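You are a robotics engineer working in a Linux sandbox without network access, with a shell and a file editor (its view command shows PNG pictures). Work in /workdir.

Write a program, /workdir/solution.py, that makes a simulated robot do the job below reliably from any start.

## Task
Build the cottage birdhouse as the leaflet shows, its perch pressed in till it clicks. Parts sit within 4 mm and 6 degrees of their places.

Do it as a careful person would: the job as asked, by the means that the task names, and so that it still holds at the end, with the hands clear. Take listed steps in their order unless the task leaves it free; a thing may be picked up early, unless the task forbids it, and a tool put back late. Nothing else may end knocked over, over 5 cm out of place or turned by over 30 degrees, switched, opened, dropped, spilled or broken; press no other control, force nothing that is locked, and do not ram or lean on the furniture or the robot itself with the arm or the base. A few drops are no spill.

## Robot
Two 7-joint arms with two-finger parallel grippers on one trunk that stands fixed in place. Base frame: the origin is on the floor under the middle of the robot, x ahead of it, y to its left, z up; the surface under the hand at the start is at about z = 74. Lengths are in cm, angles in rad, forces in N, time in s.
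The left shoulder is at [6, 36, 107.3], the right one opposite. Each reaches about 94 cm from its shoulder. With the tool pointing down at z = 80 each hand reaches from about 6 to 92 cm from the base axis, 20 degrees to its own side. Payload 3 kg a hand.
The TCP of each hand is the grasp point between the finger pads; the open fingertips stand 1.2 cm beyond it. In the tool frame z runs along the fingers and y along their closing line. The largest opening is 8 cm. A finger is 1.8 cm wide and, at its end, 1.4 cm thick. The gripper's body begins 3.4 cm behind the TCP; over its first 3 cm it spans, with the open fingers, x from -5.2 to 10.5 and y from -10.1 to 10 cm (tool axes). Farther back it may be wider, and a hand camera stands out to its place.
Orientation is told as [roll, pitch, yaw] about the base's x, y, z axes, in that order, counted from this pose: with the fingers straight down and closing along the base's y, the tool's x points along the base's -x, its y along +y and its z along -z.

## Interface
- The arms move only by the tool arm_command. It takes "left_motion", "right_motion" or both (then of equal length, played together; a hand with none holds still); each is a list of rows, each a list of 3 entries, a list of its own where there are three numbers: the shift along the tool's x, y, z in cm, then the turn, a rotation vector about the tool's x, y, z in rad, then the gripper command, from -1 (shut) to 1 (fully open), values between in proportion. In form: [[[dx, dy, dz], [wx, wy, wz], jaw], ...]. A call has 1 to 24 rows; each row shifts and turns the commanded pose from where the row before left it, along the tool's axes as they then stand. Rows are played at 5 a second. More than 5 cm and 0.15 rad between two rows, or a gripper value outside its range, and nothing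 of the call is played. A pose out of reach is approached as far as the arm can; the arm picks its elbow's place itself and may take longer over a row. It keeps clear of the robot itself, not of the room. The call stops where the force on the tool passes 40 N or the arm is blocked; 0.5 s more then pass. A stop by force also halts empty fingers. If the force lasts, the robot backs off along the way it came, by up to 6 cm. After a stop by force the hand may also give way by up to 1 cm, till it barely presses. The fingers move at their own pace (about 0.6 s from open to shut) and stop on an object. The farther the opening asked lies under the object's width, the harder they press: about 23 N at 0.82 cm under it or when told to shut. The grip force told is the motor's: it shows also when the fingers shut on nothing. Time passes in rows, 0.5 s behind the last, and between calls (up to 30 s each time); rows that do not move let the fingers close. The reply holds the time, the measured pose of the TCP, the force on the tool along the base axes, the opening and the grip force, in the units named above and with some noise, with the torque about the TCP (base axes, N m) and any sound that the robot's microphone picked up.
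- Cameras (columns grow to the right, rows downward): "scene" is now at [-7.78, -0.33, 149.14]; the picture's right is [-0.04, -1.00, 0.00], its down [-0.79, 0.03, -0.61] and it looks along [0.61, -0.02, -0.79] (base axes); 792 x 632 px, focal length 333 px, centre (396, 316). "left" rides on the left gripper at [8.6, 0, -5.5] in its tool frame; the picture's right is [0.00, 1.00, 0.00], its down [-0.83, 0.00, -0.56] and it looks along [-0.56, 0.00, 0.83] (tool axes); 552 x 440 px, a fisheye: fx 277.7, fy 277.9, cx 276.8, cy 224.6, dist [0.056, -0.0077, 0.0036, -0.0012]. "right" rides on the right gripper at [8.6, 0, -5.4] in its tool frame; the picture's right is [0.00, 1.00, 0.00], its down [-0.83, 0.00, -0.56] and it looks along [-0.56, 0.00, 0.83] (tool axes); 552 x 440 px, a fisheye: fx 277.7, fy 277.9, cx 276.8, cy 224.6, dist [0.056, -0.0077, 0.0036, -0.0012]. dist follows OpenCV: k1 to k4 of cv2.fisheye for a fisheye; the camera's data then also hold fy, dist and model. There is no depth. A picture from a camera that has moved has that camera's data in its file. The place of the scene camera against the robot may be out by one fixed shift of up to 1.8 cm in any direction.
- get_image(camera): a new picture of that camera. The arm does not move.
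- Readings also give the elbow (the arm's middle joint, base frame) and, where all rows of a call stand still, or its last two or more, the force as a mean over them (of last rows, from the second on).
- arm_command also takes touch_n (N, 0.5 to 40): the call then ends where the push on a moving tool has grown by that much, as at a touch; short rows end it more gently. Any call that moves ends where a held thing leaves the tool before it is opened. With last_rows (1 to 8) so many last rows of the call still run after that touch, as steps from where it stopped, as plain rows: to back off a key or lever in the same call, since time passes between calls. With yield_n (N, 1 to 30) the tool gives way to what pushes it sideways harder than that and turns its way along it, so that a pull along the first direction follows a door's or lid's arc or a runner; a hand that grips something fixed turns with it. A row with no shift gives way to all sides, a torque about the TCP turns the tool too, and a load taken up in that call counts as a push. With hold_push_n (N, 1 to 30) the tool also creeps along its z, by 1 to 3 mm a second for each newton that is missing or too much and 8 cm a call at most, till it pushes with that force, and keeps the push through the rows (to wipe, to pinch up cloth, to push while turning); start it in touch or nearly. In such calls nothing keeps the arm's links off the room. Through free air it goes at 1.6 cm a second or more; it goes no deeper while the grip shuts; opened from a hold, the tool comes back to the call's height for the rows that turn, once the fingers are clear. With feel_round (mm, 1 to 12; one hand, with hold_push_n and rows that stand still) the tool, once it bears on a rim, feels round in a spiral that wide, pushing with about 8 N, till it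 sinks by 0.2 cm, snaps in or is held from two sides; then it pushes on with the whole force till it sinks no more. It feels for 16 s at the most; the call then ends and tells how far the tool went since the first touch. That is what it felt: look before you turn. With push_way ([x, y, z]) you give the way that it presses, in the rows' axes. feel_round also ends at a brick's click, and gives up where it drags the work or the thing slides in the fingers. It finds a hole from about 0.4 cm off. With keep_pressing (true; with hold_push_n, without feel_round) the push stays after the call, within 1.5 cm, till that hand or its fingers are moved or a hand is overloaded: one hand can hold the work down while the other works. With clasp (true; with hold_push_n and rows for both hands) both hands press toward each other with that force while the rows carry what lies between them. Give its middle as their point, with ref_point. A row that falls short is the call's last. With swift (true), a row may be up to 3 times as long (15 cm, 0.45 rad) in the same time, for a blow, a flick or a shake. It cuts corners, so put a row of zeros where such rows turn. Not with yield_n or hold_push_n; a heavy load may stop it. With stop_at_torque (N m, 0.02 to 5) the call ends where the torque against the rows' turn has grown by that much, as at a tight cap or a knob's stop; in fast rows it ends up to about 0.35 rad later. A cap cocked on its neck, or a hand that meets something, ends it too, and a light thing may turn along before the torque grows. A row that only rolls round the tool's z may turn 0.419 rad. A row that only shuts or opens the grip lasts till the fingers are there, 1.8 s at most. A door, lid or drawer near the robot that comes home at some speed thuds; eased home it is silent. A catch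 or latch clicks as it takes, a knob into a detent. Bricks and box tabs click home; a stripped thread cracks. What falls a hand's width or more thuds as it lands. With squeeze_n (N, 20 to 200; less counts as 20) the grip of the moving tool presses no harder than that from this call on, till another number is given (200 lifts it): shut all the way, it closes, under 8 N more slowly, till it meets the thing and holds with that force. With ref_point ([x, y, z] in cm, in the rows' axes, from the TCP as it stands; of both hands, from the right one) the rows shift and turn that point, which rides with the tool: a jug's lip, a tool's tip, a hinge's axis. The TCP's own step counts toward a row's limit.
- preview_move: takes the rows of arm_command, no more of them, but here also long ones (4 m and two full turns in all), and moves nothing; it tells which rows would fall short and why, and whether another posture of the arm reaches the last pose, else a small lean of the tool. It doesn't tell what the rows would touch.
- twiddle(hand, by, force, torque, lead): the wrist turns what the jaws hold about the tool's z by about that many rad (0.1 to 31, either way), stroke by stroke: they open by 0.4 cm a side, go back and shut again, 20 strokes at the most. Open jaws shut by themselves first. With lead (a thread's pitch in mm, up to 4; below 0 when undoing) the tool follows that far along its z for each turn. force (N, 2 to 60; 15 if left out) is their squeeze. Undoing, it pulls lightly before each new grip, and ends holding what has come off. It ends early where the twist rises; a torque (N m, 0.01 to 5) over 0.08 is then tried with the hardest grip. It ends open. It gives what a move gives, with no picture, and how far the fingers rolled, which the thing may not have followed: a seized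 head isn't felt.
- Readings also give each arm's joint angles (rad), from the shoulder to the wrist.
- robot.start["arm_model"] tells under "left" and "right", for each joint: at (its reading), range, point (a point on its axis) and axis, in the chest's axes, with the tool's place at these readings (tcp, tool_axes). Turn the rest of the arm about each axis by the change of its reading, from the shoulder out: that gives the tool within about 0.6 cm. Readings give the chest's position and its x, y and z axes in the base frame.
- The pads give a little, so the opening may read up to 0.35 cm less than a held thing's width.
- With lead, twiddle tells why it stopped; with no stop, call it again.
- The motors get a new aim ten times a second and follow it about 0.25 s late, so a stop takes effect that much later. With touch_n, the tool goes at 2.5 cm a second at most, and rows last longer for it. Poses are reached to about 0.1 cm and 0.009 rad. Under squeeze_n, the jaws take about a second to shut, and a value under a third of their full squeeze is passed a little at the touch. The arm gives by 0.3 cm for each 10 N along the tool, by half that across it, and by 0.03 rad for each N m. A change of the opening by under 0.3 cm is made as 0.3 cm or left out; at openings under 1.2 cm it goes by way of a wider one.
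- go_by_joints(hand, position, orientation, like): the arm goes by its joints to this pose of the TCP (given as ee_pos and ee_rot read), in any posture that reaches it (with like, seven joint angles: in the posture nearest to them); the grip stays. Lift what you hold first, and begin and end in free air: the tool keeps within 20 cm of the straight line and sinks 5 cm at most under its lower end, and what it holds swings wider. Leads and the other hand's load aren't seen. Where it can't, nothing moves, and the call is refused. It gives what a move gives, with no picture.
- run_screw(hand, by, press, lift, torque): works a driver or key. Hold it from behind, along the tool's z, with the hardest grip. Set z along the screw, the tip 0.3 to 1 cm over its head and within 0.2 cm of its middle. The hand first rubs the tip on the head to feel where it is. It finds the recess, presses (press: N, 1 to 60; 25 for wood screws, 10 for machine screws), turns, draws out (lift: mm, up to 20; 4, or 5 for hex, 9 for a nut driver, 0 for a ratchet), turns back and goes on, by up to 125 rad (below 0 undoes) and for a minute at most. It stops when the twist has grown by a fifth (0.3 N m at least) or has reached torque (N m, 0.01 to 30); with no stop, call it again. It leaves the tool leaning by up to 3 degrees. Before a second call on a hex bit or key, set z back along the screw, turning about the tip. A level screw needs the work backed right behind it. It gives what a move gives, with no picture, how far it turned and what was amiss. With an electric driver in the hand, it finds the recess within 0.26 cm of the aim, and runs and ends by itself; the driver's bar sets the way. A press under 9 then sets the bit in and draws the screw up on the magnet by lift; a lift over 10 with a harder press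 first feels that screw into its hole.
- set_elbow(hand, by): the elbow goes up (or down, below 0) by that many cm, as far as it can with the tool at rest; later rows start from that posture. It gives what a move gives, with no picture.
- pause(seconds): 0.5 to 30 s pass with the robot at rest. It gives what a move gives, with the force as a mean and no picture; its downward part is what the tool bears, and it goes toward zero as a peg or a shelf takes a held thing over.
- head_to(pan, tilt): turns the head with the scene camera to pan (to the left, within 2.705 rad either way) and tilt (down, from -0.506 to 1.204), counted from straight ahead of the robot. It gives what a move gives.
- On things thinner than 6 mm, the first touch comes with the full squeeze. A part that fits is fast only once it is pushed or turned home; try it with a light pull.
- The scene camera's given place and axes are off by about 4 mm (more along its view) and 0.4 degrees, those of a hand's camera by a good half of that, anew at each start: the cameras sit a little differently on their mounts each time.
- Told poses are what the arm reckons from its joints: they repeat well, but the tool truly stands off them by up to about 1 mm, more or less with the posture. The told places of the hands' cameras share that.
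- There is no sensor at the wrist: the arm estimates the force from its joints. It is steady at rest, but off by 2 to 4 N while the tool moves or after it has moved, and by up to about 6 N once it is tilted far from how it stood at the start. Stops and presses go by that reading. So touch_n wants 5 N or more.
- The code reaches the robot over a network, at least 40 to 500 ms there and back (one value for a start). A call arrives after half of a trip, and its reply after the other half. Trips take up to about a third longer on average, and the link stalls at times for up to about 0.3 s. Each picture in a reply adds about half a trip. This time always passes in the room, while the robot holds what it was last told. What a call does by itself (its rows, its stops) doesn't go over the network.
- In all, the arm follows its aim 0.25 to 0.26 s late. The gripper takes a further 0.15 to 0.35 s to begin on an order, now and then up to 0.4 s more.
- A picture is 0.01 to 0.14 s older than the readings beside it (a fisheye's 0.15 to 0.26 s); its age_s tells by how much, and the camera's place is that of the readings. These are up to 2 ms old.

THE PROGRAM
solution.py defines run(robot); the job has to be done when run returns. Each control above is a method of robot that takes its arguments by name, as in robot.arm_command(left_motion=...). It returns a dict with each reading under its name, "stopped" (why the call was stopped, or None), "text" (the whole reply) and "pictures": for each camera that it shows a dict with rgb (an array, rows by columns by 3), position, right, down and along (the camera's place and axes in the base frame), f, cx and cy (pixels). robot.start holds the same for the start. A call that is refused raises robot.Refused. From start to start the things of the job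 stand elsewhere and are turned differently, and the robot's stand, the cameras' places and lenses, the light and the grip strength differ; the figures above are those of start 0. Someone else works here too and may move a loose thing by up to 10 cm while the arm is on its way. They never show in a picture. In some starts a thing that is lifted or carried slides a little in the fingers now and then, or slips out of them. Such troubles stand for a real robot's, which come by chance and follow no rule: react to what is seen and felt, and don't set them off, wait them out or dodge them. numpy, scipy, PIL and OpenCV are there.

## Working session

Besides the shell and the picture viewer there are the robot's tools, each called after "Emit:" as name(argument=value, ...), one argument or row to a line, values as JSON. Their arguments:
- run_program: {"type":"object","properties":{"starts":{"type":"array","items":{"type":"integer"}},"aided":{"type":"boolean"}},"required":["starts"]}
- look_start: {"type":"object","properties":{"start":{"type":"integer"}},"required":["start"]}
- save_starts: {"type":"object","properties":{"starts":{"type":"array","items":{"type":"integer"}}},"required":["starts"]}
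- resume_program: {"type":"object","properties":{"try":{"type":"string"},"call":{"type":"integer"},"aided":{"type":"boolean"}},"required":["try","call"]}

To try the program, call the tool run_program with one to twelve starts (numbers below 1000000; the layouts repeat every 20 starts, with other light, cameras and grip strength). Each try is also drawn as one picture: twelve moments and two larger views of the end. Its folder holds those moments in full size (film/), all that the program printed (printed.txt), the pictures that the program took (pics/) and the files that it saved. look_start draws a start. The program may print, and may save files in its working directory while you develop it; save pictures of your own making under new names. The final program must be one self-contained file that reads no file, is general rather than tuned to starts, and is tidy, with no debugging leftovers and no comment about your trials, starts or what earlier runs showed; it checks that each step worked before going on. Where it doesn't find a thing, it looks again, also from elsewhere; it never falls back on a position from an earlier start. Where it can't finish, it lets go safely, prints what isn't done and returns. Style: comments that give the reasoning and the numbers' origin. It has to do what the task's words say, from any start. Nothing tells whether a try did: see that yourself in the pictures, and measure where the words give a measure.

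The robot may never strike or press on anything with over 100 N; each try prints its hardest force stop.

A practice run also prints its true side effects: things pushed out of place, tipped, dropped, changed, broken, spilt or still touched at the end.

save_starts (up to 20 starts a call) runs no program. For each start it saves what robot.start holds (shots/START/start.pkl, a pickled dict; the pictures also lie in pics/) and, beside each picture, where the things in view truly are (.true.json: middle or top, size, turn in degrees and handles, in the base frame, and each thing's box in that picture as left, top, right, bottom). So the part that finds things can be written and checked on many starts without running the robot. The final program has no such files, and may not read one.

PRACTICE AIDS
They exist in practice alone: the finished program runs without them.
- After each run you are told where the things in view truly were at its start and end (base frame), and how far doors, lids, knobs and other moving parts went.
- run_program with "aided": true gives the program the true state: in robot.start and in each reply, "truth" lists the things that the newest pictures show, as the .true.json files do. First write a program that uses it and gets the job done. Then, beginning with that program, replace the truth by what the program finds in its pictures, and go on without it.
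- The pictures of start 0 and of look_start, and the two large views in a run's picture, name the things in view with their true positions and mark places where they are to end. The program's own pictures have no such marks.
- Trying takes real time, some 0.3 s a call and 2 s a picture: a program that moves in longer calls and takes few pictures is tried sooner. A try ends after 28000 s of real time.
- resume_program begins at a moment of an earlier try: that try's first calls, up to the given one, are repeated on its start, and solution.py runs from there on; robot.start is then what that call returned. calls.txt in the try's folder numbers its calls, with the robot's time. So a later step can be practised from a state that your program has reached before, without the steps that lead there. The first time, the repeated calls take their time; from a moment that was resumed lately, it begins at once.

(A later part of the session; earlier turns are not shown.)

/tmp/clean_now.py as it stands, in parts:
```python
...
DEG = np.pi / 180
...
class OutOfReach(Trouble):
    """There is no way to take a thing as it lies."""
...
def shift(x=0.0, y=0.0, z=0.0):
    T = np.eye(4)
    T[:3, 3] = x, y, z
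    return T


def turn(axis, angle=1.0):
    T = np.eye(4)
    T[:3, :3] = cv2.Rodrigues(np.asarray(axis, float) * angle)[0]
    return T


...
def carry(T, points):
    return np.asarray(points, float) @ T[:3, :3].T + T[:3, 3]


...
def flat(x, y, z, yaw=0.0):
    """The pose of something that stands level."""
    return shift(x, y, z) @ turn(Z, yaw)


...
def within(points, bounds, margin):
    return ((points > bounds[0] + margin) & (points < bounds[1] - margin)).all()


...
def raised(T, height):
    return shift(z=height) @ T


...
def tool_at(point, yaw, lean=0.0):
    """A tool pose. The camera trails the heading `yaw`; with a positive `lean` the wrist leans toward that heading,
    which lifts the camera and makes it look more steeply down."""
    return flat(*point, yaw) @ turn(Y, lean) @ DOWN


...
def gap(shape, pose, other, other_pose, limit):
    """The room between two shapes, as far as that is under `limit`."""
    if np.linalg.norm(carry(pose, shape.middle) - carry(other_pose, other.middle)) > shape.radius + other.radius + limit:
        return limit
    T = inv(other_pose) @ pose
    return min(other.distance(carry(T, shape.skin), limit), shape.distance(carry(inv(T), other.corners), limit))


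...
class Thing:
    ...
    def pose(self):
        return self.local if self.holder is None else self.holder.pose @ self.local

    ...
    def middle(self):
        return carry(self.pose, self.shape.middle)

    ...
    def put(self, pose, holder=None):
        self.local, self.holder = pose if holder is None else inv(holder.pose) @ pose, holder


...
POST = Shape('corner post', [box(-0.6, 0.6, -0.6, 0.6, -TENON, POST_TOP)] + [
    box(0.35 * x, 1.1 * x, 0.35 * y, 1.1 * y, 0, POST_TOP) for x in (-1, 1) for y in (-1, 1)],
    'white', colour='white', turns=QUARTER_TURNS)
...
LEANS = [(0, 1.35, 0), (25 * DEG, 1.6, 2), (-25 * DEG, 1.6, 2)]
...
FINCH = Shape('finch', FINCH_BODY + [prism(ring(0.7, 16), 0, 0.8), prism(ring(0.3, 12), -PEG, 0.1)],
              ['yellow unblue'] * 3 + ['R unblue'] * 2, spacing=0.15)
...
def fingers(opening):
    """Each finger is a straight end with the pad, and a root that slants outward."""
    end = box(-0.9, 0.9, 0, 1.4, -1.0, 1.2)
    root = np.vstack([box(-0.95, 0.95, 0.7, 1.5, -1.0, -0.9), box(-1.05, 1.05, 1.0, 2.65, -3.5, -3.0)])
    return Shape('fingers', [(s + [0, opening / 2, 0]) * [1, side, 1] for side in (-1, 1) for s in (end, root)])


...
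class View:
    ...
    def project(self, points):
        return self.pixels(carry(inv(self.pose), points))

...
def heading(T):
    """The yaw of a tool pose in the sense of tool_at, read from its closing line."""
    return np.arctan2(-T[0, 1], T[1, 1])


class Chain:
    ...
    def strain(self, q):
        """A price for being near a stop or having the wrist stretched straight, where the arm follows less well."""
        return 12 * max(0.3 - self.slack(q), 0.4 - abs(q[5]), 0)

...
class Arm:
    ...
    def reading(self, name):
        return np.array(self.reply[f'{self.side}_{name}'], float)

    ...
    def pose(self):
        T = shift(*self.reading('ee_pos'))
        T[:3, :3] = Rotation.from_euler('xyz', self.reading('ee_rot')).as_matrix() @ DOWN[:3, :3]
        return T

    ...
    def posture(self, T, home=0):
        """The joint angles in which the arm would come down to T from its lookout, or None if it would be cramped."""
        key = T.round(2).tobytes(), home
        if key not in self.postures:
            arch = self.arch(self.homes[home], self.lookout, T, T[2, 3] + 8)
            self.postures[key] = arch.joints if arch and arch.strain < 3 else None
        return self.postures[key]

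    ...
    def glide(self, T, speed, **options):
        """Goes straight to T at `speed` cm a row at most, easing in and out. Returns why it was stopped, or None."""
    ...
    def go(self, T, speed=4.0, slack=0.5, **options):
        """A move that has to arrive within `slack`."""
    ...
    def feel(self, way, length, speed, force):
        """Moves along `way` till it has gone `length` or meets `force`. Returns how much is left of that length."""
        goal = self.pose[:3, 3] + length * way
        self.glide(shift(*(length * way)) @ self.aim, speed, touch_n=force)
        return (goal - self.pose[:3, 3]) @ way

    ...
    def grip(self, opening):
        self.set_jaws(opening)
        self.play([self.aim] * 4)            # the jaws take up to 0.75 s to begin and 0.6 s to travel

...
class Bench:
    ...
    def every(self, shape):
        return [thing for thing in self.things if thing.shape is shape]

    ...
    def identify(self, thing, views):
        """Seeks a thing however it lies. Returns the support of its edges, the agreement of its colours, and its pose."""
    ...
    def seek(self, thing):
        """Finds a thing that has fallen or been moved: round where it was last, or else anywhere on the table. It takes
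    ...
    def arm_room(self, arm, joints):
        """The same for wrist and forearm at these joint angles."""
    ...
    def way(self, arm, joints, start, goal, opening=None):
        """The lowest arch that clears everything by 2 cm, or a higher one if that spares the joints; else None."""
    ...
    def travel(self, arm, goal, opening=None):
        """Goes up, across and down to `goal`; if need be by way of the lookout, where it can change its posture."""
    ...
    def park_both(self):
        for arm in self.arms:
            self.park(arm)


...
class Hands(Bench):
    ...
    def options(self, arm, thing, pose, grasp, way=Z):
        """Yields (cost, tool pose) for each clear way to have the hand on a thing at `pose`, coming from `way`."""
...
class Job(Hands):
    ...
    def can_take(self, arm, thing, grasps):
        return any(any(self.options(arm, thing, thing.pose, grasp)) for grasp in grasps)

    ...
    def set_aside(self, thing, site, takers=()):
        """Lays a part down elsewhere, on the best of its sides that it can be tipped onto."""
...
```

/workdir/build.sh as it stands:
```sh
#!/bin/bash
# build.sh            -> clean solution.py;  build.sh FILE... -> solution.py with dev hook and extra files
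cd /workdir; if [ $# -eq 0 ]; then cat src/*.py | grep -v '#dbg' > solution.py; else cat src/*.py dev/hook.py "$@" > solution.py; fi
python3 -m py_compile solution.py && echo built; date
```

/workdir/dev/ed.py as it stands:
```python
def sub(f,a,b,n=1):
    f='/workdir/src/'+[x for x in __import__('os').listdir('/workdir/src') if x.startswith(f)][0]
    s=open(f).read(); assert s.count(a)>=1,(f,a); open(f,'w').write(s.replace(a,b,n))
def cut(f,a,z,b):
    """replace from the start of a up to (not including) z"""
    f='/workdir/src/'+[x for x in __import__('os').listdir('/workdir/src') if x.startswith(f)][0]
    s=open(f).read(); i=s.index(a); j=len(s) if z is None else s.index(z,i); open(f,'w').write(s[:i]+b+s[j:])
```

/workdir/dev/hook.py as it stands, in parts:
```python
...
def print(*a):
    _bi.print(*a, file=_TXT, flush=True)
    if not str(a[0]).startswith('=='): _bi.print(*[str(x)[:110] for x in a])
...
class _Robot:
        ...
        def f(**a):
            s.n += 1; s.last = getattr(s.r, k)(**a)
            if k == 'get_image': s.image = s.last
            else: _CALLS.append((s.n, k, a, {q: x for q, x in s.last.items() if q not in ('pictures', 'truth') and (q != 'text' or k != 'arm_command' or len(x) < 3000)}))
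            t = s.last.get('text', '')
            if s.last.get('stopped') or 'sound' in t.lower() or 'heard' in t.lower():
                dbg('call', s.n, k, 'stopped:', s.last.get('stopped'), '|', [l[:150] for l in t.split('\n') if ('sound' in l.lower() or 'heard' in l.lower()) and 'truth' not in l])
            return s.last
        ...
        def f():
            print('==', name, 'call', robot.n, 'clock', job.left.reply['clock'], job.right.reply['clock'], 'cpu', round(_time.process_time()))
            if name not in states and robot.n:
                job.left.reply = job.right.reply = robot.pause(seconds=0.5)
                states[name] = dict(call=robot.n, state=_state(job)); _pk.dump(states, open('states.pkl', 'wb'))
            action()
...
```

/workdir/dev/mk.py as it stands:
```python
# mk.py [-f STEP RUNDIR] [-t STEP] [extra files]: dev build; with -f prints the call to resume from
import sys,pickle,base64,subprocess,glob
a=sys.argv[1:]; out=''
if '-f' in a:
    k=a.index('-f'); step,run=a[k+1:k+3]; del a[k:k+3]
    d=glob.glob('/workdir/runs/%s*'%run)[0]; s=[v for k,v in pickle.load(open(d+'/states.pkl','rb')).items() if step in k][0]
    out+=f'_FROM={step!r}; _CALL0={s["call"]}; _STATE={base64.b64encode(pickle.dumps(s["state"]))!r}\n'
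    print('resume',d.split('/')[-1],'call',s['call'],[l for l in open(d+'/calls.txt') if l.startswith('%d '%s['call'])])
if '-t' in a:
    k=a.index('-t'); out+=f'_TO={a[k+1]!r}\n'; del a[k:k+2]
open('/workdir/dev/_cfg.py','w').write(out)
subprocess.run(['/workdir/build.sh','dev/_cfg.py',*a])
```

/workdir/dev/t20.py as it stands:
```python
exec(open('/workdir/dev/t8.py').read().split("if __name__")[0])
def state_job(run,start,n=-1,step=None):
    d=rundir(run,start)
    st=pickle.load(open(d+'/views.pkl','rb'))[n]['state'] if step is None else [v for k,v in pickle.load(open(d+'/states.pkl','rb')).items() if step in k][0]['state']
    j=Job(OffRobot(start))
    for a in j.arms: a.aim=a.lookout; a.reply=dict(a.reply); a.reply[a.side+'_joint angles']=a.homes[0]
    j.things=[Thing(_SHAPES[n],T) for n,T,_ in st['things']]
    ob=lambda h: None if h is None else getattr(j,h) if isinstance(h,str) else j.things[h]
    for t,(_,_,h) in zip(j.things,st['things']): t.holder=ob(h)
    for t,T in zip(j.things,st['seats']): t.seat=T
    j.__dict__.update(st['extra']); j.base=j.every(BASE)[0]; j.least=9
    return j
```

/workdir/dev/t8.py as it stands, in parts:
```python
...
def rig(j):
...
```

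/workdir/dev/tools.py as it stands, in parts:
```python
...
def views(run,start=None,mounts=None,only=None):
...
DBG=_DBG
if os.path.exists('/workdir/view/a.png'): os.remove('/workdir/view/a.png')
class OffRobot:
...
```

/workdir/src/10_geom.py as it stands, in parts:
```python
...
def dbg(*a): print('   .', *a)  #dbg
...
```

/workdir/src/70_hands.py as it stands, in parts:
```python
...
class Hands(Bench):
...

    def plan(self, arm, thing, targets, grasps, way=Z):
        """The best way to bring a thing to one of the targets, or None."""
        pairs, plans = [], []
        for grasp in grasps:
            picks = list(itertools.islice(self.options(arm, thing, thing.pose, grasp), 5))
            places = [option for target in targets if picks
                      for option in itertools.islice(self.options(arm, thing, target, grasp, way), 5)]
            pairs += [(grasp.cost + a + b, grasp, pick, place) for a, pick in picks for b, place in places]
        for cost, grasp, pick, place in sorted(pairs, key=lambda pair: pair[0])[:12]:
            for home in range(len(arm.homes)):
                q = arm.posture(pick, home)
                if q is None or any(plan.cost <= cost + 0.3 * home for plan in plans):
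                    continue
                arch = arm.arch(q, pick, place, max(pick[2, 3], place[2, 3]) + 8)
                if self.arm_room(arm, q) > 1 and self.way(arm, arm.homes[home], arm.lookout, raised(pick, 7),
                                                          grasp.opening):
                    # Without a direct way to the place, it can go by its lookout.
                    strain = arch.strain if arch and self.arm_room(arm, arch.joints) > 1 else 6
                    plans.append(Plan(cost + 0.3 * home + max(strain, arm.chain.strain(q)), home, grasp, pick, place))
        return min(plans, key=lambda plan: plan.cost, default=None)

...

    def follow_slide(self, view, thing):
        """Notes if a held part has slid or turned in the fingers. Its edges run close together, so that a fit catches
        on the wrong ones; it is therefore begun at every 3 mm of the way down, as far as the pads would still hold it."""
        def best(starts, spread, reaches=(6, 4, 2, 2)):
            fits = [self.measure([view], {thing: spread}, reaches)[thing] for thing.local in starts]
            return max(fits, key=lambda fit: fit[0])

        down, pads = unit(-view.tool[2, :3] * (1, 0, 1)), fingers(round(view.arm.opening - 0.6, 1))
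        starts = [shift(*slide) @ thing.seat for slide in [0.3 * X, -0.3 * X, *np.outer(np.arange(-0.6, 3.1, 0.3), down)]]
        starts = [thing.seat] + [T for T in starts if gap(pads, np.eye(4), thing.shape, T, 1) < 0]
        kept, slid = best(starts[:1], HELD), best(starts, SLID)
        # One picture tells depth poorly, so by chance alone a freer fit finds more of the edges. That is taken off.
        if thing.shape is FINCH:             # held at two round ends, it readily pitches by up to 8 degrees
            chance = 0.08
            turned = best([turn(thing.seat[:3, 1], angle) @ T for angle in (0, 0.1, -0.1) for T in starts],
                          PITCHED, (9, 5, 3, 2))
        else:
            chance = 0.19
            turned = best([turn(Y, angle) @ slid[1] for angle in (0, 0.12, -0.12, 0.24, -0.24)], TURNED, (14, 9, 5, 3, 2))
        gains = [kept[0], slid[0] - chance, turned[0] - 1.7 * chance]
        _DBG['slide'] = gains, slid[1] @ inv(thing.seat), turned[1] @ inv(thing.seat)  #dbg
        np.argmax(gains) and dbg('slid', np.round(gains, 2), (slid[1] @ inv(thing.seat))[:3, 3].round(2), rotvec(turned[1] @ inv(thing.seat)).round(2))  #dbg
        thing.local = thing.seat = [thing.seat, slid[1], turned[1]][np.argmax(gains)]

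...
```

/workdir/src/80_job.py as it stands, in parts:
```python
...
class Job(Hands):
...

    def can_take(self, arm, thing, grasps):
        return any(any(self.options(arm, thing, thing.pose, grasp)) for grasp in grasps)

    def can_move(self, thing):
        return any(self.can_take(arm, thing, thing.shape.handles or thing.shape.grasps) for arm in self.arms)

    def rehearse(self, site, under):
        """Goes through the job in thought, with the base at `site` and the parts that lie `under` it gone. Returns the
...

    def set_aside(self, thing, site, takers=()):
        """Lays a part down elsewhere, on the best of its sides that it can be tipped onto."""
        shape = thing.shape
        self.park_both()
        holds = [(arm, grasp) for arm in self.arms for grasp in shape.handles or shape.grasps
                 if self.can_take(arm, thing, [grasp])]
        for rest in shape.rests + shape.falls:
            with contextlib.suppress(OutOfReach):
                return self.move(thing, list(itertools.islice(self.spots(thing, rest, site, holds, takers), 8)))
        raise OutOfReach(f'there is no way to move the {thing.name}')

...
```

```bash
cd /workdir; sed -n 1,60p src/10_geom.py; sed -n 150,321p src/10_geom.py
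```

```text
"""Builds the cottage birdhouse in the order of its leaflet.

Every joint of the kit has about 0.5 mm of play a side, less than the arms and their cameras are good for as they
come. So each part is found by fitting a model of its edges to the hand cameras' pictures, is measured again in the
fingers together with its seat, and is then tried gently until it goes in.

Lengths are in cm, angles in rad, forces in N. Poses are 4 x 4 matrices in the robot's base frame.
"""
import collections
import contextlib
import functools
import itertools

import cv2
import numpy as np
from scipy.spatial import ConvexHull
from scipy.spatial.distance import cdist
from scipy.spatial.transform import Rotation

_DBG = {}  #dbg
def dbg(*a): print('   .', *a)  #dbg
DEG = np.pi / 180
X, Y, Z = np.eye(3)
TABLE = 74.0                                 # height of the table's top, as the robot's description gives it
BLOCK = 2.2                                  # thickness of the base and of the racks


class Trouble(Exception):
    """A step did not work out; the message says how."""


class Lost(Trouble):
    """A thing is not where it was thought to be. It counts as lost till it has been found again."""

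    def __init__(self, thing, how='is not where it should be'):
        super().__init__(f'the {thing.name} {how}')
        thing.lost = True


class OutOfReach(Trouble):
    """There is no way to take a thing as it lies."""


# ---------------------------------------------------------------------------------------------------------- poses

def shift(x=0.0, y=0.0, z=0.0):
    T = np.eye(4)
    T[:3, 3] = x, y, z
    return T


def turn(axis, angle=1.0):
    T = np.eye(4)
    T[:3, :3] = cv2.Rodrigues(np.asarray(axis, float) * angle)[0]
    return T


def step(d):
    """The pose for six numbers: a shift and a rotation vector."""
    T = turn(d[3:6])
    return np.array([[-w, -h], [w, -h], [w, h], [-w, h]]) / 2


def prism(outline, z0, z1):
    return np.array([[x, y, z] for x, y in outline for z in (z0, z1)], float)


def plate(outline, y0, y1):
    """An outline in x and z, drawn out along y."""
    return prism(outline, y0, y1)[:, [0, 2, 1]]


def ellipsoid(middle, radii):
    rings = [[*(p * np.cos(a)), np.sin(a)] for a in np.linspace(-1.4, 1.4, 9) for p in ring(1.0, 20)]
    return np.array(rings) * radii + middle


def along(a, b, spacing):
    """Points spread over a segment, clear of its ends, where edges round off in a picture."""
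    length = np.linalg.norm(b - a)
    n = max(int(round(length / spacing)), min(int(length / 0.11), 6), 1)       # short edges have to count, too
    return a + (b - a) * ((np.arange(n) + 0.5) / n)[:, None]


class Solid:
    """A convex solid, given by its corners and kept as the planes that bound it."""

    def __init__(self, corners):
        self.hull = ConvexHull(corners)
        self.corners = np.asarray(corners, float)
        planes = np.unique(self.hull.equations.round(6), axis=0)
        self.normals, self.offsets = planes[:, :3], planes[:, 3]

    def distance(self, points):
        """Signed distance; off an edge or corner it is too small, which errs on the safe side."""
        return (points @ self.normals.T + self.offsets).max(axis=1)

    def hides(self, eye, points, grow):
        """Which of the sight lines from `eye` to the points pass through the solid, grown by `grow`?"""
        start = self.normals @ eye + self.offsets - grow
        rate = (points - eye) @ self.normals.T
        rate[np.abs(rate) < 1e-9] = 1e-9
        t = -start / rate
        enters = np.where(rate < 0, t, 0.0).max(axis=1)
        leaves = np.where(rate > 0, t, 1.0).min(axis=1)
        return np.maximum(enters, 0.0) < np.minimum(leaves, 1.0)

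    def edges(self):
        """Each edge as its two ends and the normals of the faces that meet there."""
        hull = self.hull
        for i, j in ((i, j) for i in range(len(hull.simplices)) for j in hull.neighbors[i] if i < j):
            n1, n2 = hull.equations[i, :3], hull.equations[j, :3]
            if n1 @ n2 < 0.9999:
                a, b = np.intersect1d(hull.simplices[i], hull.simplices[j])
                yield self.corners[a], self.corners[b], n1, n2


class Shape:
    """A kind of thing, made of convex solids, with points on its edges for fitting it to pictures.

    `tones` names, for all solids or for each, picture channels in which it is brighter than what lies round it.
    Each of the `marks` is a loop drawn on a face: (pose of that face, outline, channel, +1 if the inside is the
    brighter, else -1). `colour` is what it is sought by, `turns` leave it the same, `extras` are solids without edges.
    """

    def __init__(self, name, solids, tones=None, marks=(), colour=None, turns=(np.eye(4),), extras=(), spacing=0.25):
        self.name, self.turns = name, turns
        self.solids = [Solid(s) for s in (*solids, *extras)]
        self.corners = np.vstack([*solids, *extras])
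        self.middle = (self.corners.min(axis=0) + self.corners.max(axis=0)) / 2
        self.radius = np.linalg.norm(self.corners - self.middle, axis=1).max()
        self.patches = [(colour, solids)]    # its colours, the hindmost first
        self.rests = [self.resting(np.eye(4))]                     # how it lies on the table, but for place and yaw
        self.falls = []                      # and how else it may lie after a fall
        self.yaws = np.arange(0, 360 / len(turns), 15) * DEG
        self.grasps, self.handles, self.stock = [], [], []
        self.mistakes = []                   # turns that leave it so much the same that they pass from afar
        rows, channels = [], []
        for solid, tone in zip(self.solids, [tones] * len(solids) if isinstance(tones, str) else tones or ()):
            for a, b, n1, n2 in solid.edges():
                points = along(a, b, spacing)
                for other in self.solids:
                    if other is not solid:   # where two solids join there is no edge to see
                        for nudge in (n1 - n2, n2 - n1):
                            points = points[other.distance(points + 0.02 * nudge) > 0]
                rows += [[*p, *(b - a), *n1, *n2, 0] for p in points]
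                channels += [tone] * len(points)
        for face, outline, channel, sign in marks:
            loop = carry(face, np.column_stack([outline, np.zeros(len(outline))]))
            for a, b in zip(loop, np.roll(loop, -1, axis=0)):
                points = along(a, b, spacing)
                rows += [[*p, *(b - a), *face[:3, 2], *np.cross(b - a, face[:3, 2]), sign] for p in points]
                channels += [channel] * len(points)
        rows = np.array(rows).reshape(-1, 13)
        self.points, self.face1, self.mark = rows[:, 0:3], rows[:, 6:9], rows[:, 12]
        self.tangent, self.face2 = unit(rows[:, 3:6]), unit(rows[:, 9:12])
        self.tones = np.array(channels)

    def resting(self, T):
        return raised(T, TABLE - carry(T, self.corners)[:, 2].min())

    def skin(self):
        """Points all over the surface, for asking how near it comes to something else."""
        spacing, points = np.clip(self.radius / 12, 0.5, 1.2), []
        for solid in self.solids:
            for a, b, c in solid.corners[solid.hull.simplices]:
                n = int(np.ceil(max(np.linalg.norm(e) for e in (b - a, c - a, c - b)) / spacing))
                points += [a + (b - a) * i / n + (c - a) * j / n for i in range(n + 1) for j in range(n + 1 - i)]
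        points = np.array(points)
        return np.vstack([points[np.unique(np.round(points / (0.8 * spacing)), axis=0, return_index=True)[1]],
                          self.corners])

    def distance(self, points, limit):
        """The least distance of the points from the shape, as far as that is under `limit`."""
        low, high = self.corners.min(axis=0) - limit, self.corners.max(axis=0) + limit
        points = points[((points > low) & (points < high)).all(axis=1)]
        return min([limit] + [s.distance(points).min() for s in self.solids if len(points)])

    def hides(self, eye, points, grow):
        return np.any([s.hides(eye, points, grow) for s in self.solids], axis=0)


def gap(shape, pose, other, other_pose, limit):
    """The room between two shapes, as far as that is under `limit`."""
    if np.linalg.norm(carry(pose, shape.middle) - carry(other_pose, other.middle)) > shape.radius + other.radius + limit:
        return limit
    T = inv(other_pose) @ pose
    return min(other.distance(carry(T, shape.skin), limit), shape.distance(carry(inv(T), other.corners), limit))


def levelled(shape, pose):
    """The nearest pose in which the shape lies on the table, the base or a rack. If that is 5 mm off or more, a part
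    leans on something, and the pose is left as it is."""
    poses = [flat(*pose[:2, 3], height, yaw_of(pose @ inv(rest @ T))) @ rest @ T
             for rest in shape.rests + shape.falls for T in shape.turns for height in (0, BLOCK)]
    errors = [np.abs(carry(T - pose, shape.corners)).max() for T in poses]
    return poses[np.argmin(errors)] if min(errors) < 0.5 or shape.stock else pose


def leans(shape, pose):
    return levelled(shape, pose) is pose


# A way to hold a thing: the tool's pose in its frame, its width there, the opening to come with, how much worse it is.
Grasp = collections.namedtuple('Grasp', 'tool width opening cost', defaults=(0,))


class Thing:
    """Something in the room. Its pose is kept in the frame of its holder: the base, an arm, or the room (None)."""

    def __init__(self, shape, local, holder=None):
        self.shape, self.name, self.local, self.holder = shape, shape.name, local, holder
        self.seat = local                    # where it belongs in its holder
        self.origin = self.goal = None       # once it is picked up: the pose that it had, and the one it is to have
        self.lost = self.sought = False      # whether it has to be sought, and whether it has just been

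    @property
    def pose(self):
        return self.local if self.holder is None else self.holder.pose @ self.local

    @property
    def middle(self):
        return carry(self.pose, self.shape.middle)

    @property
    def carrier(self):
        """What holds its holder."""
        return getattr(self.holder, 'holder', None)

    def put(self, pose, holder=None):
        self.local, self.holder = pose if holder is None else inv(holder.pose) @ pose, holder
```

```bash
cd /workdir; cat dev/ed.py; sed -n 80,138p src/10_geom.py
```

```text
def sub(f,a,b,n=1):
    f='/workdir/src/'+[x for x in __import__('os').listdir('/workdir/src') if x.startswith(f)][0]
    s=open(f).read(); assert s.count(a)>=1,(f,a); open(f,'w').write(s.replace(a,b,n))
def cut(f,a,z,b):
    """replace from the start of a up to (not including) z"""
    f='/workdir/src/'+[x for x in __import__('os').listdir('/workdir/src') if x.startswith(f)][0]
    s=open(f).read(); i=s.index(a); j=len(s) if z is None else s.index(z,i); open(f,'w').write(s[:i]+b+s[j:])
def unit(v):
    return v / np.linalg.norm(v, axis=-1, keepdims=True)


def flat(x, y, z, yaw=0.0):
    """The pose of something that stands level."""
    return shift(x, y, z) @ turn(Z, yaw)


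def frame(origin, axes):
    """The pose with this origin and these three axes, which may have been rounded."""
    T = shift(*origin)
    T[:3, :3] = Rotation.from_matrix(np.transpose(axes)).as_matrix()
    return T


def yaw_of(T):
    return np.arctan2(T[1, 0], T[0, 0])


def wrap(angle, period=2 * np.pi):
    return (angle + period / 2) % period - period / 2


def apart(A, B):
    """Distance and angle between two poses."""
    return np.linalg.norm(A[:3, 3] - B[:3, 3]), np.linalg.norm(rotvec(inv(A) @ B))


def within(points, bounds, margin):
    return ((points > bounds[0] + margin) & (points < bounds[1] - margin)).all()


def about(point, T):
    """The turn T, made about a point."""
    return shift(*point) @ T @ shift(*-np.asarray(point, float))


def raised(T, height):
    return shift(z=height) @ T


def upright(T, like):
    """The pose with the place and the yaw of T, but tilted as `like` is."""
    U = turn(Z, yaw_of(T @ inv(like))) @ like
    U[:3, 3] = T[:3, 3]
    return U


DOWN = np.diag([-1.0, 1.0, -1.0, 1.0])       # the tool's axes with the fingers down and closing along y


def tool_at(point, yaw, lean=0.0):
    """A tool pose. The camera trails the heading `yaw`; with a positive `lean` the wrist leans toward that heading,
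    which lifts the camera and makes it look more steeply down."""
    return flat(*point, yaw) @ turn(Y, lean) @ DOWN


# --------------------------------------------------------------------------------------------------------- shapes
```

```bash
cd /workdir; cp -r src /tmp/src_045; cat > /tmp/e1.py <<'EOF'
exec(open('/workdir/dev/ed.py').read())
sub('80',"""    def set_aside(self, thing, site, takers=()):
        \"\"\"Lays a part down elsewhere, on the best of its sides that it can be tipped onto.\"\"\"
        shape = thing.shape
        self.park_both()
        holds = [(arm, grasp) for arm in self.arms for grasp in shape.handles or shape.grasps
                 if self.can_take(arm, thing, [grasp])]
""","""    def set_aside(self, thing, site, takers=()):
        \"\"\"Lays a part down elsewhere, on the best of its sides that it can be tipped onto.\"\"\"
        shape = thing.shape
        self.park_both()
        holds = [(arm, grasp) for arm in self.arms for grasp in shape.handles or shape.grasps
                 if self.can_take(arm, thing, [grasp])]
        if not holds:
            return self.drag(thing)
""")
sub('80',"""    def can_take(self, arm, thing, grasps):
        return any(any(self.options(arm, thing, thing.pose, grasp)) for grasp in grasps)

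    def can_move(self, thing):
        return any(self.can_take(arm, thing, thing.shape.handles or thing.shape.grasps) for arm in self.arms)

""","")
sub('70',"""    def plan(self, arm, thing, targets""","""    def can_take(self, arm, thing, grasps):
        return any(any(self.options(arm, thing, thing.pose, grasp)) for grasp in grasps)

    def can_move(self, thing):
        return any(self.can_take(arm, thing, thing.shape.handles or thing.shape.grasps) for arm in self.arms)

    def plan(self, arm, thing, targets""")
sub('70',"""    def follow_slide(self""","""    def bearings(self, thing):
        \"\"\"The (arm, tool pose) in which the shut fingertips can bear on the middle of a thing's top, the best first.\"\"\"
        skin, found = carry(thing.pose, thing.shape.skin), []
        top = np.r_[thing.middle[:2], skin[np.hypot(*(skin - thing.middle).T[:2]) < 1.5, 2].max()]
        for yaw, (lean, _, cost) in itertools.product(np.arange(-180, 180, 30) * DEG, LEANS):
            tool = tool_at(top, yaw, lean) @ shift(0.9 * np.sign(lean), 0, -1.2)   # a leaning tip bears with its edge
            room = min(self.room(self.left, raised(tool, k), 0, [thing], 1.5) for k in (0, 2.5, 7))
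            for arm in self.arms if room > 0.25 else ():
                q = arm.posture(tool)
                if q is not None and self.arm_room(arm, q) > 1:
                    found.append((cost + np.sum((q - arm.homes[0]) ** 2) / 4 + arm.chain.strain(q) - room, arm, tool))
        return [(arm, tool) for _, arm, tool in sorted(found, key=lambda f: f[0])]

    def way_out(self, thing):
        \"\"\"The shortest way, in steps of 2 cm along or across itself, on which a thing can be drawn to where it can be
        gripped. Returns the arm, and the tool's poses along that way.\"\"\"
        start, others = thing.local, [other for other in self.things if other is not thing]
        axis = start[:, np.argmin(np.abs(start[2, :3]))]
        grid = turn(Z, np.arctan2(axis[1], axis[0]))

        def gaps():
            return np.array([gap(thing.shape, thing.pose, other.shape, other.pose, 0.3) for other in others])

        least = np.minimum(gaps(), 0) - 0.15                       # it may brush past things, and what it touches already
        queue, seen = collections.deque([([(0, 0)], self.bearings(thing)[:8])]), {(0, 0)}
        try:
            while queue:
                cells, bearings = queue.popleft()
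                for x, y in np.add(cells[-1], [(2, 0), (-2, 0), (0, 2), (0, -2)]):
                    T = shift(*carry(grid, (x, y, 0)))
                    thing.local = T @ start
                    if (x, y) in seen or len(cells) > 12 or (gaps() < least).any() or \\
                            not within(thing.middle[:2], self.table, 3):
                        continue
                    clear = [(arm, tool) for arm, tool in bearings if self.room(arm, T @ tool, 0, [thing], 1) > 0.25
                             and arm.posture(T @ tool) is not None and self.arm_room(arm, arm.posture(T @ tool)) > 1]
                    if clear and self.can_move(thing):
                        arm, tool = clear[0]
                        return arm, [shift(*carry(grid, (*cell, 0))) @ tool for cell in cells + [(x, y)]]
                    if clear:
                        seen.add((x, y))
                        queue.append((cells + [(x, y)], clear))
        finally:
            thing.local = start
        raise OutOfReach(f'there is no way to get at the {thing.name}')

    def drag(self, thing):
        \"\"\"Where the hand has no room to grip a lying thing, its fingertips bear on that and draw it into the open.\"\"\"
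        arm, path = self.way_out(thing)
        dbg('drag', thing.name, arm.side, path[0][:3, 3], path[-1][:3, 3], round(heading(path[0]) / DEG), path[0][2, 2].round(2))  #dbg
        self.travel(arm, raised(path[0], 7), 0)
        thing.lost = True
        arm.go(raised(path[0], 1.0), 1.0, touch_n=10)
        arm.feel(-Z, 1.6, 0.15, 6)
        sink = arm.pose[2, 3] - 0.2 - path[0][2, 3]                # the arm gives by 0.2 cm under 7 N
        dbg('sink', sink, arm.reading('force'))  #dbg
        for T in path:
            if arm.glide(raised(T, sink), 0.5, touch_n=15):
                break
            dbg('dragged', arm.pose[:3, 3], arm.reading('force'))  #dbg
        thing.put(shift(*(arm.pose - path[0])[:2, 3]) @ thing.pose)
        arm.go(raised(arm.pose, 7), 1.5, slack=1.5)
        arm.grip(4)
        self.seek(thing)

    def follow_slide(self""")
EOF
python3 /tmp/e1.py; cat > /tmp/a2.py <<'EOF'
exec(open('/workdir/dev/t20.py').read())
j=state_job(45,382,-1); rig(j)
p=[t for t in j.every(POST) if t.holder is None][0]
p.put(flat(64.9,6.5,0,87*DEG)@shift(*-carry(POST.falls[0],POST.middle)[:2])@POST.falls[0]); print(p.middle,p.pose[:3,2])
t=time.time(); print(j.can_move(p),time.time()-t)
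t=time.time(); b=j.bearings(p); print([(a.side,round(heading(T)/DEG),T[2,2].round(2),carry(T,fingers(0).corners)[:,2].min().round(2)) for a,T in b],time.time()-t)
t=time.time(); a,path=j.way_out(p); print(a.side,[T[:2,3].round(1) for T in path],round(heading(path[0])/DEG),time.time()-t)
j2=state_job(45,372,step='finch'); rig(j2); f=j2.every(FINCH)[0]
t=time.time(); b=j2.bearings(f); print([(a.side,round(heading(T)/DEG),T[2,2].round(2),carry(T,fingers(0).corners)[:,2].min().round(2)) for a,T in b],time.time()-t)
t=time.time(); a,path=j2.way_out(f); print(a.side,[T[:2,3].round(1) for T in path],round(heading(path[0])/DEG),time.time()-t)
EOF
python3 /tmp/a2.py
```

```text
[64.9  6.5 75.1] [0.052 0.999 0.   ]
False 0.014647960662841797
[('right', -180, np.float64(-0.91), np.float64(76.2)), ('right', 0, np.float64(-0.91), np.float64(76.2))] 0.317310094833374
right [array([65.2,  6.5]), array([65.3,  8.5]), array([65.4, 10.5]), array([65.5, 12.5]), array([65.6, 14.5]), array([63.6, 14.6]), array([61.6, 14.7]), array([59.6, 14.8]), array([57.6, 14.9])] -180 0.48236656188964844
[('right', 90, np.float64(-1.0), np.float64(75.93)), ('right', 120, np.float64(-0.91), np.float64(75.93)), ('right', 90, np.float64(-0.91), np.float64(75.93)), ('left', 120, np.float64(-0.91), np.float64(75.93))] 0.30365514755249023
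right [array([ 56.3, -12.3]), array([ 55.3, -14. ])] 90 0.2527894973754883
```

```bash
cd /workdir; cat > /tmp/e2.py <<'EOF'
exec(open('/workdir/dev/ed.py').read())
cut('70',"        for yaw, (lean, _, cost) in itertools.product(np.arange(-180","        return [(arm, tool) for _, arm","""        for arm, yaw, (lean, _, cost) in itertools.product(self.arms, np.arange(-180, 180, 30) * DEG, LEANS):
            tool = tool_at(top, yaw, lean) @ shift(0.9 * np.sign(lean), 0, -1.2)   # a leaning tip bears with its edge
            if all(self.clear(arm, raised(tool, k), thing) for k in (0, 2.5, 7)):
                q = arm.posture(tool)
                found.append((cost + np.sum((q - arm.homes[0]) ** 2) / 4 + arm.chain.strain(q), arm, tool))
""")
sub('70',"""    def bearings(self""","""    def clear(self, arm, tool, thing):
        \"\"\"Can the shut hand be at this pose, and touch nothing but that thing?\"\"\"
        return self.room(arm, tool, 0, [thing], 1) > 0.25 and arm.posture(tool) is not None and \\
            self.arm_room(arm, arm.posture(tool)) > 1

    def bearings(self""")
cut('70',"                    clear = [(arm, tool) for arm, tool in bearings","                    if clear and self.can_move","""                    clear = [(arm, tool) for arm, tool in bearings if self.clear(arm, T @ tool, thing)]
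""")
EOF
python3 /tmp/e2.py; python3 /tmp/a2.py; python3 dev/mk.py -f 'post 2' 045_start382 -t 'post 2'
```

```text
[64.9  6.5 75.1] [0.052 0.999 0.   ]
False 0.014274120330810547
[('right', -180, np.float64(-0.91), np.float64(76.2)), ('right', 0, np.float64(-0.91), np.float64(76.2))] 0.3034396171569824
right [array([65.2,  6.5]), array([65.3,  8.5]), array([65.4, 10.5]), array([65.5, 12.5]), array([65.6, 14.5]), array([63.6, 14.6]), array([61.6, 14.7]), array([59.6, 14.8]), array([57.6, 14.9])] -180 0.4535541534423828
[('right', 90, np.float64(-1.0), np.float64(75.93)), ('right', 120, np.float64(-0.91), np.float64(75.93)), ('right', 90, np.float64(-0.91), np.float64(75.93)), ('left', 120, np.float64(-0.91), np.float64(75.93))] 0.288036584854126
right [array([ 56.3, -12.3]), array([ 55.3, -14. ])] 90 0.210038423538208
built
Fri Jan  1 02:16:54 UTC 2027
resume 045_start382 call 192 ['192 423.1 s pause\n']
```

Emit:
resume_program(
  try="045_start382",
  call=192,
  aided=true,
)

```text
start 382: the program ran to its end; ended at 596 s after 79 calls; force stops 0; side effects: none; picture: runs/046_start382/film.png
truly, at the start (base frame, cm): birdhouse base middle [51.2, -5.5, 75.1], turned 86.0 degrees; nest plug middle [44.4, -58.4, 75.5], turned -88.0 degrees; seed cake middle [51.8, -24.3, 75.5], turned 169.0 degrees; corner post middle [47.0, 32.8, 80.8], turned -69.0 degrees; corner post middle [52.4, 34.9, 80.8], turned -69.0 degrees; corner post middle [57.8, 36.9, 80.8], turned -69.0 degrees; corner post middle [63.2, 39.0, 80.8], turned -69.0 degrees; window wall middle [27.2, 18.2, 80.3], turned -98.0 degrees; window wall middle [33.1, 17.3, 80.3], turned -98.0 degrees; entrance wall middle [38.6, 16.5, 82.9], turned -98.0 degrees; gable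 wall middle [44.7, 15.6, 82.9], turned -98.0 degrees; picket fence middle [30.0, -36.6, 77.4], turned -55.0 degrees; picket fence middle [34.3, -33.6, 77.4], turned -55.0 degrees; birdhouse roof middle [59.3, -37.7, 79.0], turned -171.0 degrees; carved finch middle [36.6, -52.6, 74.9], turned 40.0 degrees; perch middle [28.7, -9.5, 74.6], turned -71.0 degrees
truly, at the end (base frame, cm): birdhouse base middle [53.1, -2.9, 75.1], turned -90.0 degrees; nest plug middle [55.6, -3.0, 76.3], turned -18.0 degrees; seed cake middle [45.3, -2.9, 76.3], turned 147.0 degrees; corner post middle [47.0, 32.8, 80.8], turned -69.0 degrees; corner post middle [52.4, 34.8, 80.8], turned -69.0 degrees; corner post middle [60.4, 13.1, 75.5], turned -159.0 degrees; corner post middle [60.5, -8.4, 80.8], turned -180.0 degrees; window wall middle [27.2, 18.2, 80.3], turned -98.0 degrees; window wall middle [33.1, 17.3, 80.3], turned -98.0 degrees; entrance wall middle [38.6, 16.5, 82.9], turned -98.0 degrees; gable wall middle [44.7, 15.6, 82.9], turned -98.0 degrees; picket fence middle [30.0, -36.6, 77.4], turned -55.0 degrees; picket fence middle [34.3, -33.6, 77.4], turned -55.0 degrees; birdhouse roof middle [59.3, -37.7, 79.0], turned -171.0 degrees; carved finch middle [36.6, -52.6, 74.9], turned 40.0 degrees; perch middle [28.7, -9.5, 74.6], turned -71.0 degrees
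corner post 2: the corner post has slipped out of the fingers
corner post 2: there is no way to take the corner post
corner post 2: there is no way to take the corner post
corner post 2: there is no way to take the corner post
corner post 2: there is no way to take the corner post
corner post 2: there is no way to take the corner post
corner post 2: there is no way to take the corner post
Not done: corner post 2, corner post 3, the click of the perch
```

```bash
cd /workdir; cut -c1-200 runs/046_start382/log.txt; ls runs/046_start382/pics | tail
```

```text
== corner post 2 call 192 clock 423.1 423.1 cpu 1
   . plan corner post left 0.9 0 [57.912 36.874 85.186] 21 -90
   . fit 0 | rack of the posts 1.00 0.02 -0.05 -0.02 r -2 0 -4
   . fit 0 | rack of the posts 1.00 0.02 -0.05 -0.02 r -2 0 -4
   . fit 0 | rack of the posts 1.00 -0.03 -0.02 -0.01 r 0 0 0 | corner post 0.92 0.01 0.00 0.00 r 3 0 0 | corner post 0.88 0.00 0.00 -0.00 r 3 0 0 | corner post 0.63 -0.01 -0.00 -0.00 r 3 0 0
   . locate 0 corner post 0.95 0.85 [2.49 2.49] True
   . width corner post 2.19 [-0.5 -0.8  0.1] 44.0
   . call 208 arm_command stopped: stopped in row 15 (left hand): the held thing left the tool; the commanded pose is now the measured one | []
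corner post 2: the corner post has slipped out of the fingers
   . seek corner post [1, 2, 3, 4] 0.79 0.79 (array([64.6,  9. , 75.1]), array([-1.,  0., -0.]), True)
== corner post 2 call 226 clock 492.6 424.4 cpu 10
   . drag corner post left [64.583  8.967 77.435] [58.498 12.837 77.435] 0 -1.0
   . call 234 arm_command stopped: stopped in row 11 (left hand): the force on the tool changed by as much as was asked; the commanded pose now lies on the row's line, as far along as the tool got | [
   . sink -0.14513177022760715 [-0.2 -0.2 -0.5]
   . dragged [64.55  8.94 77.49] [-1.5  0.4  4.1]
   . dragged [64.49 10.89 77.49] [-0.1 -2.4  4.5]
   . dragged [64.46 12.82 77.48] [ 0.2 -1.9  4. ]
   . dragged [62.57 12.92 77.49] [2.  0.1 4.3]
   . dragged [60.52 12.85 77.52] [ 2.  -0.1  5.6]
   . dragged [58.45 12.87 77.23] [ 0.  -0.1 -0.4]
   . seek corner post [5, 6, 7, 8] 0.91 0.97 (array([60.5, 13.1, 75.5]), array([ 0.85,  0.52, -0.01]), False)
corner post 2: there is no way to take the corner post
== corner post 2 call 262 clock 585.2 424.4 cpu 21
corner post 2: there is no way to take the corner post
== corner post 2 call 264 clock 585.2 424.4 cpu 22
corner post 2: there is no way to take the corner post
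== corner post 2 call 266 clock 585.2 424.4 cpu 23
corner post 2: there is no way to take the corner post
== corner post 2 call 268 clock 585.2 424.4 cpu 23
corner post 2: there is no way to take the corner post
== corner post 2 call 270 clock 585.2 424.4 cpu 24
corner post 2: there is no way to take the corner post
Not done: corner post 2, corner post 3, the click of the perch
309_scene.json
309_scene.png
310_scene.json
310_scene.png
311_scene.json
311_scene.png
312_scene.json
312_scene.png
313_scene.json
313_scene.png
```

View /workdir/runs/046_start382/film.png

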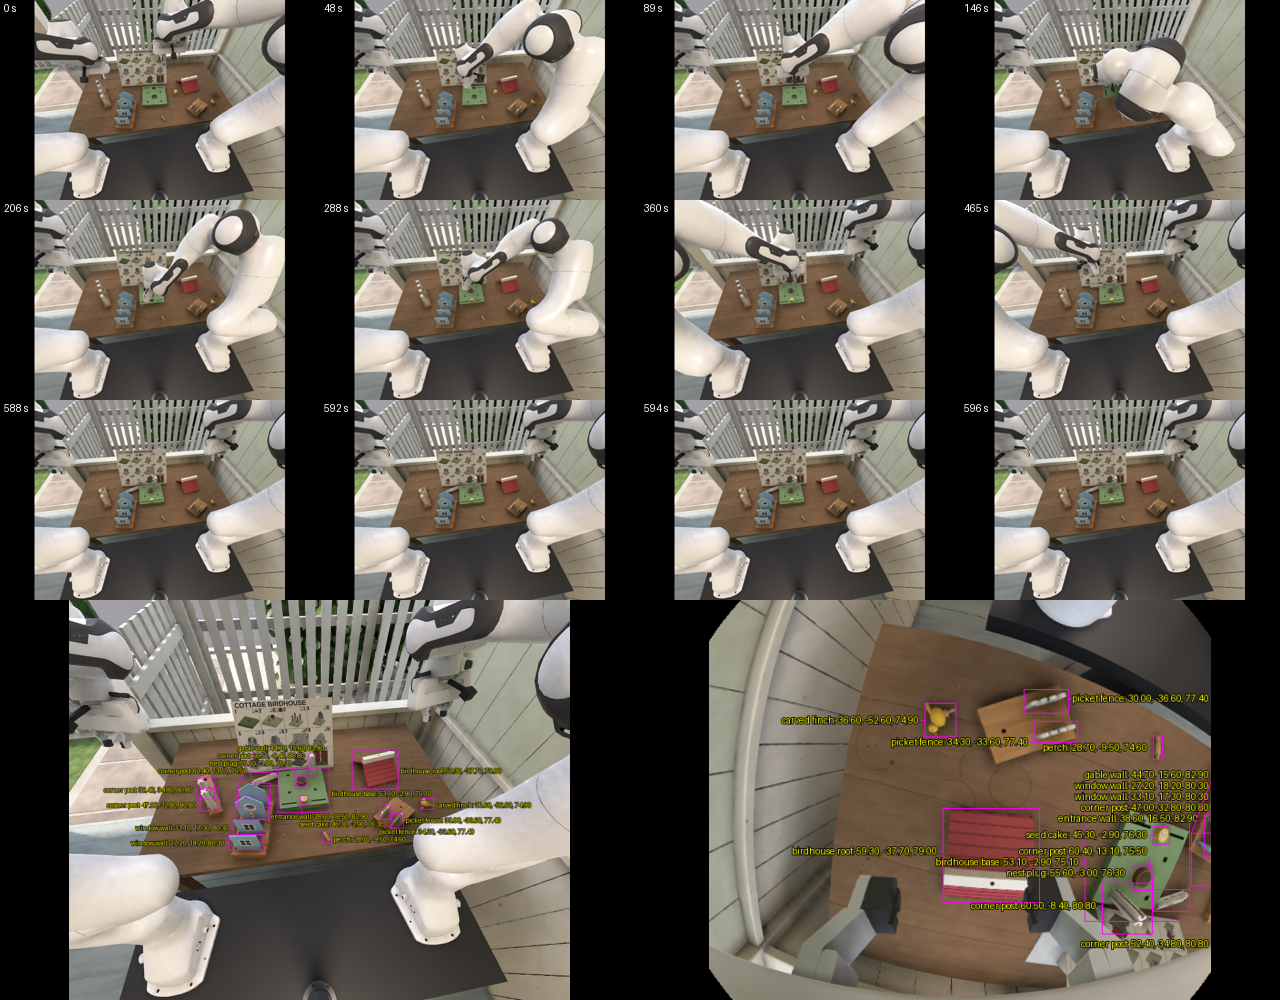

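```bash
cd /workdir; cat > /tmp/a3.py <<'EOF'
exec(open('/workdir/dev/t20.py').read())
vs=views(46); j=state_job(46,382,-1); rig(j)
p=[t for t in j.every(POST) if t.holder is None][0]
s,c,T=j.identify(p,vs[5:9]); p.put(T); print(s,c,T.round(2)); pickle.dump(T,open('/tmp/T382.pkl','wb'))
print(j.can_move(p), [(a.side,i) for a in j.arms for i,g in enumerate(POST.handles) if j.can_take(a,p,[g])])
print([(o.name,round(gap(POST,p.pose,o.shape,o.pose,1),2)) for o in j.things if o is not p and gap(POST,p.pose,o.shape,o.pose,1)<1])
print([(a.side,round(heading(T)/DEG),T[2,2].round(2)) for a,T in j.bearings(p)])
ims=[]
for v in vs[5:9]:
    u=v.project(p.middle).round().astype(int); im=cv2.getRectSubPix(v.rgb[:,:,::-1].astype('uint8'),(180,180),tuple(map(float,u))); ims.append(cv2.resize(im,None,fx=2,fy=2,interpolation=cv2.INTER_CUBIC))
cv2.imwrite('/workdir/view/a.png',np.hstack(ims))
EOF
python3 /tmp/a3.py
```

```text
0.905188812973091 0.9670406812442781 [[ 0.49 -0.8   0.36 58.81]
 [ 0.18 -0.31 -0.93 17.45]
 [ 0.85  0.52 -0.01 75.54]
 [ 0.    0.    0.    1.  ]]
False []
[('base', np.float64(0.03))]
[('left', -60, np.float64(-1.0)), ('left', -30, np.float64(-1.0)), ('left', 0, np.float64(-1.0)), ('right', 30, np.float64(-1.0)), ('right', 120, np.float64(-1.0)), ('left', 30, np.float64(-1.0)), ('right', 0, np.float64(-1.0)), ('left', -150, np.float64(-1.0)), ('right', 150, np.float64(-1.0)), ('right', -30, np.float64(-1.0)), ('right', -180, np.float64(-1.0)), ('left', -180, np.float64(-1.0)), ('right', -150, np.float64(-1.0)), ('left', 150, np.float64(-1.0)), ('left', -30, np.float64(-0.91)), ('left', 0, np.float64(-0.91)), ('left', -120, np.float64(-0.91)), ('left', 30, np.float64(-0.91)), ('right', -60, np.float64(-1.0)), ('right', 150, np.float64(-0.91)), ('right', -180, np.float64(-0.91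)), ('right', -30, np.float64(-0.91)), ('right', 0, np.float64(-0.91)), ('right', -150, np.float64(-0.91)), ('right', 60, np.float64(-0.91)), ('right', 30, np.float64(-0.91)), ('right', -120, np.float64(-0.91))]
```

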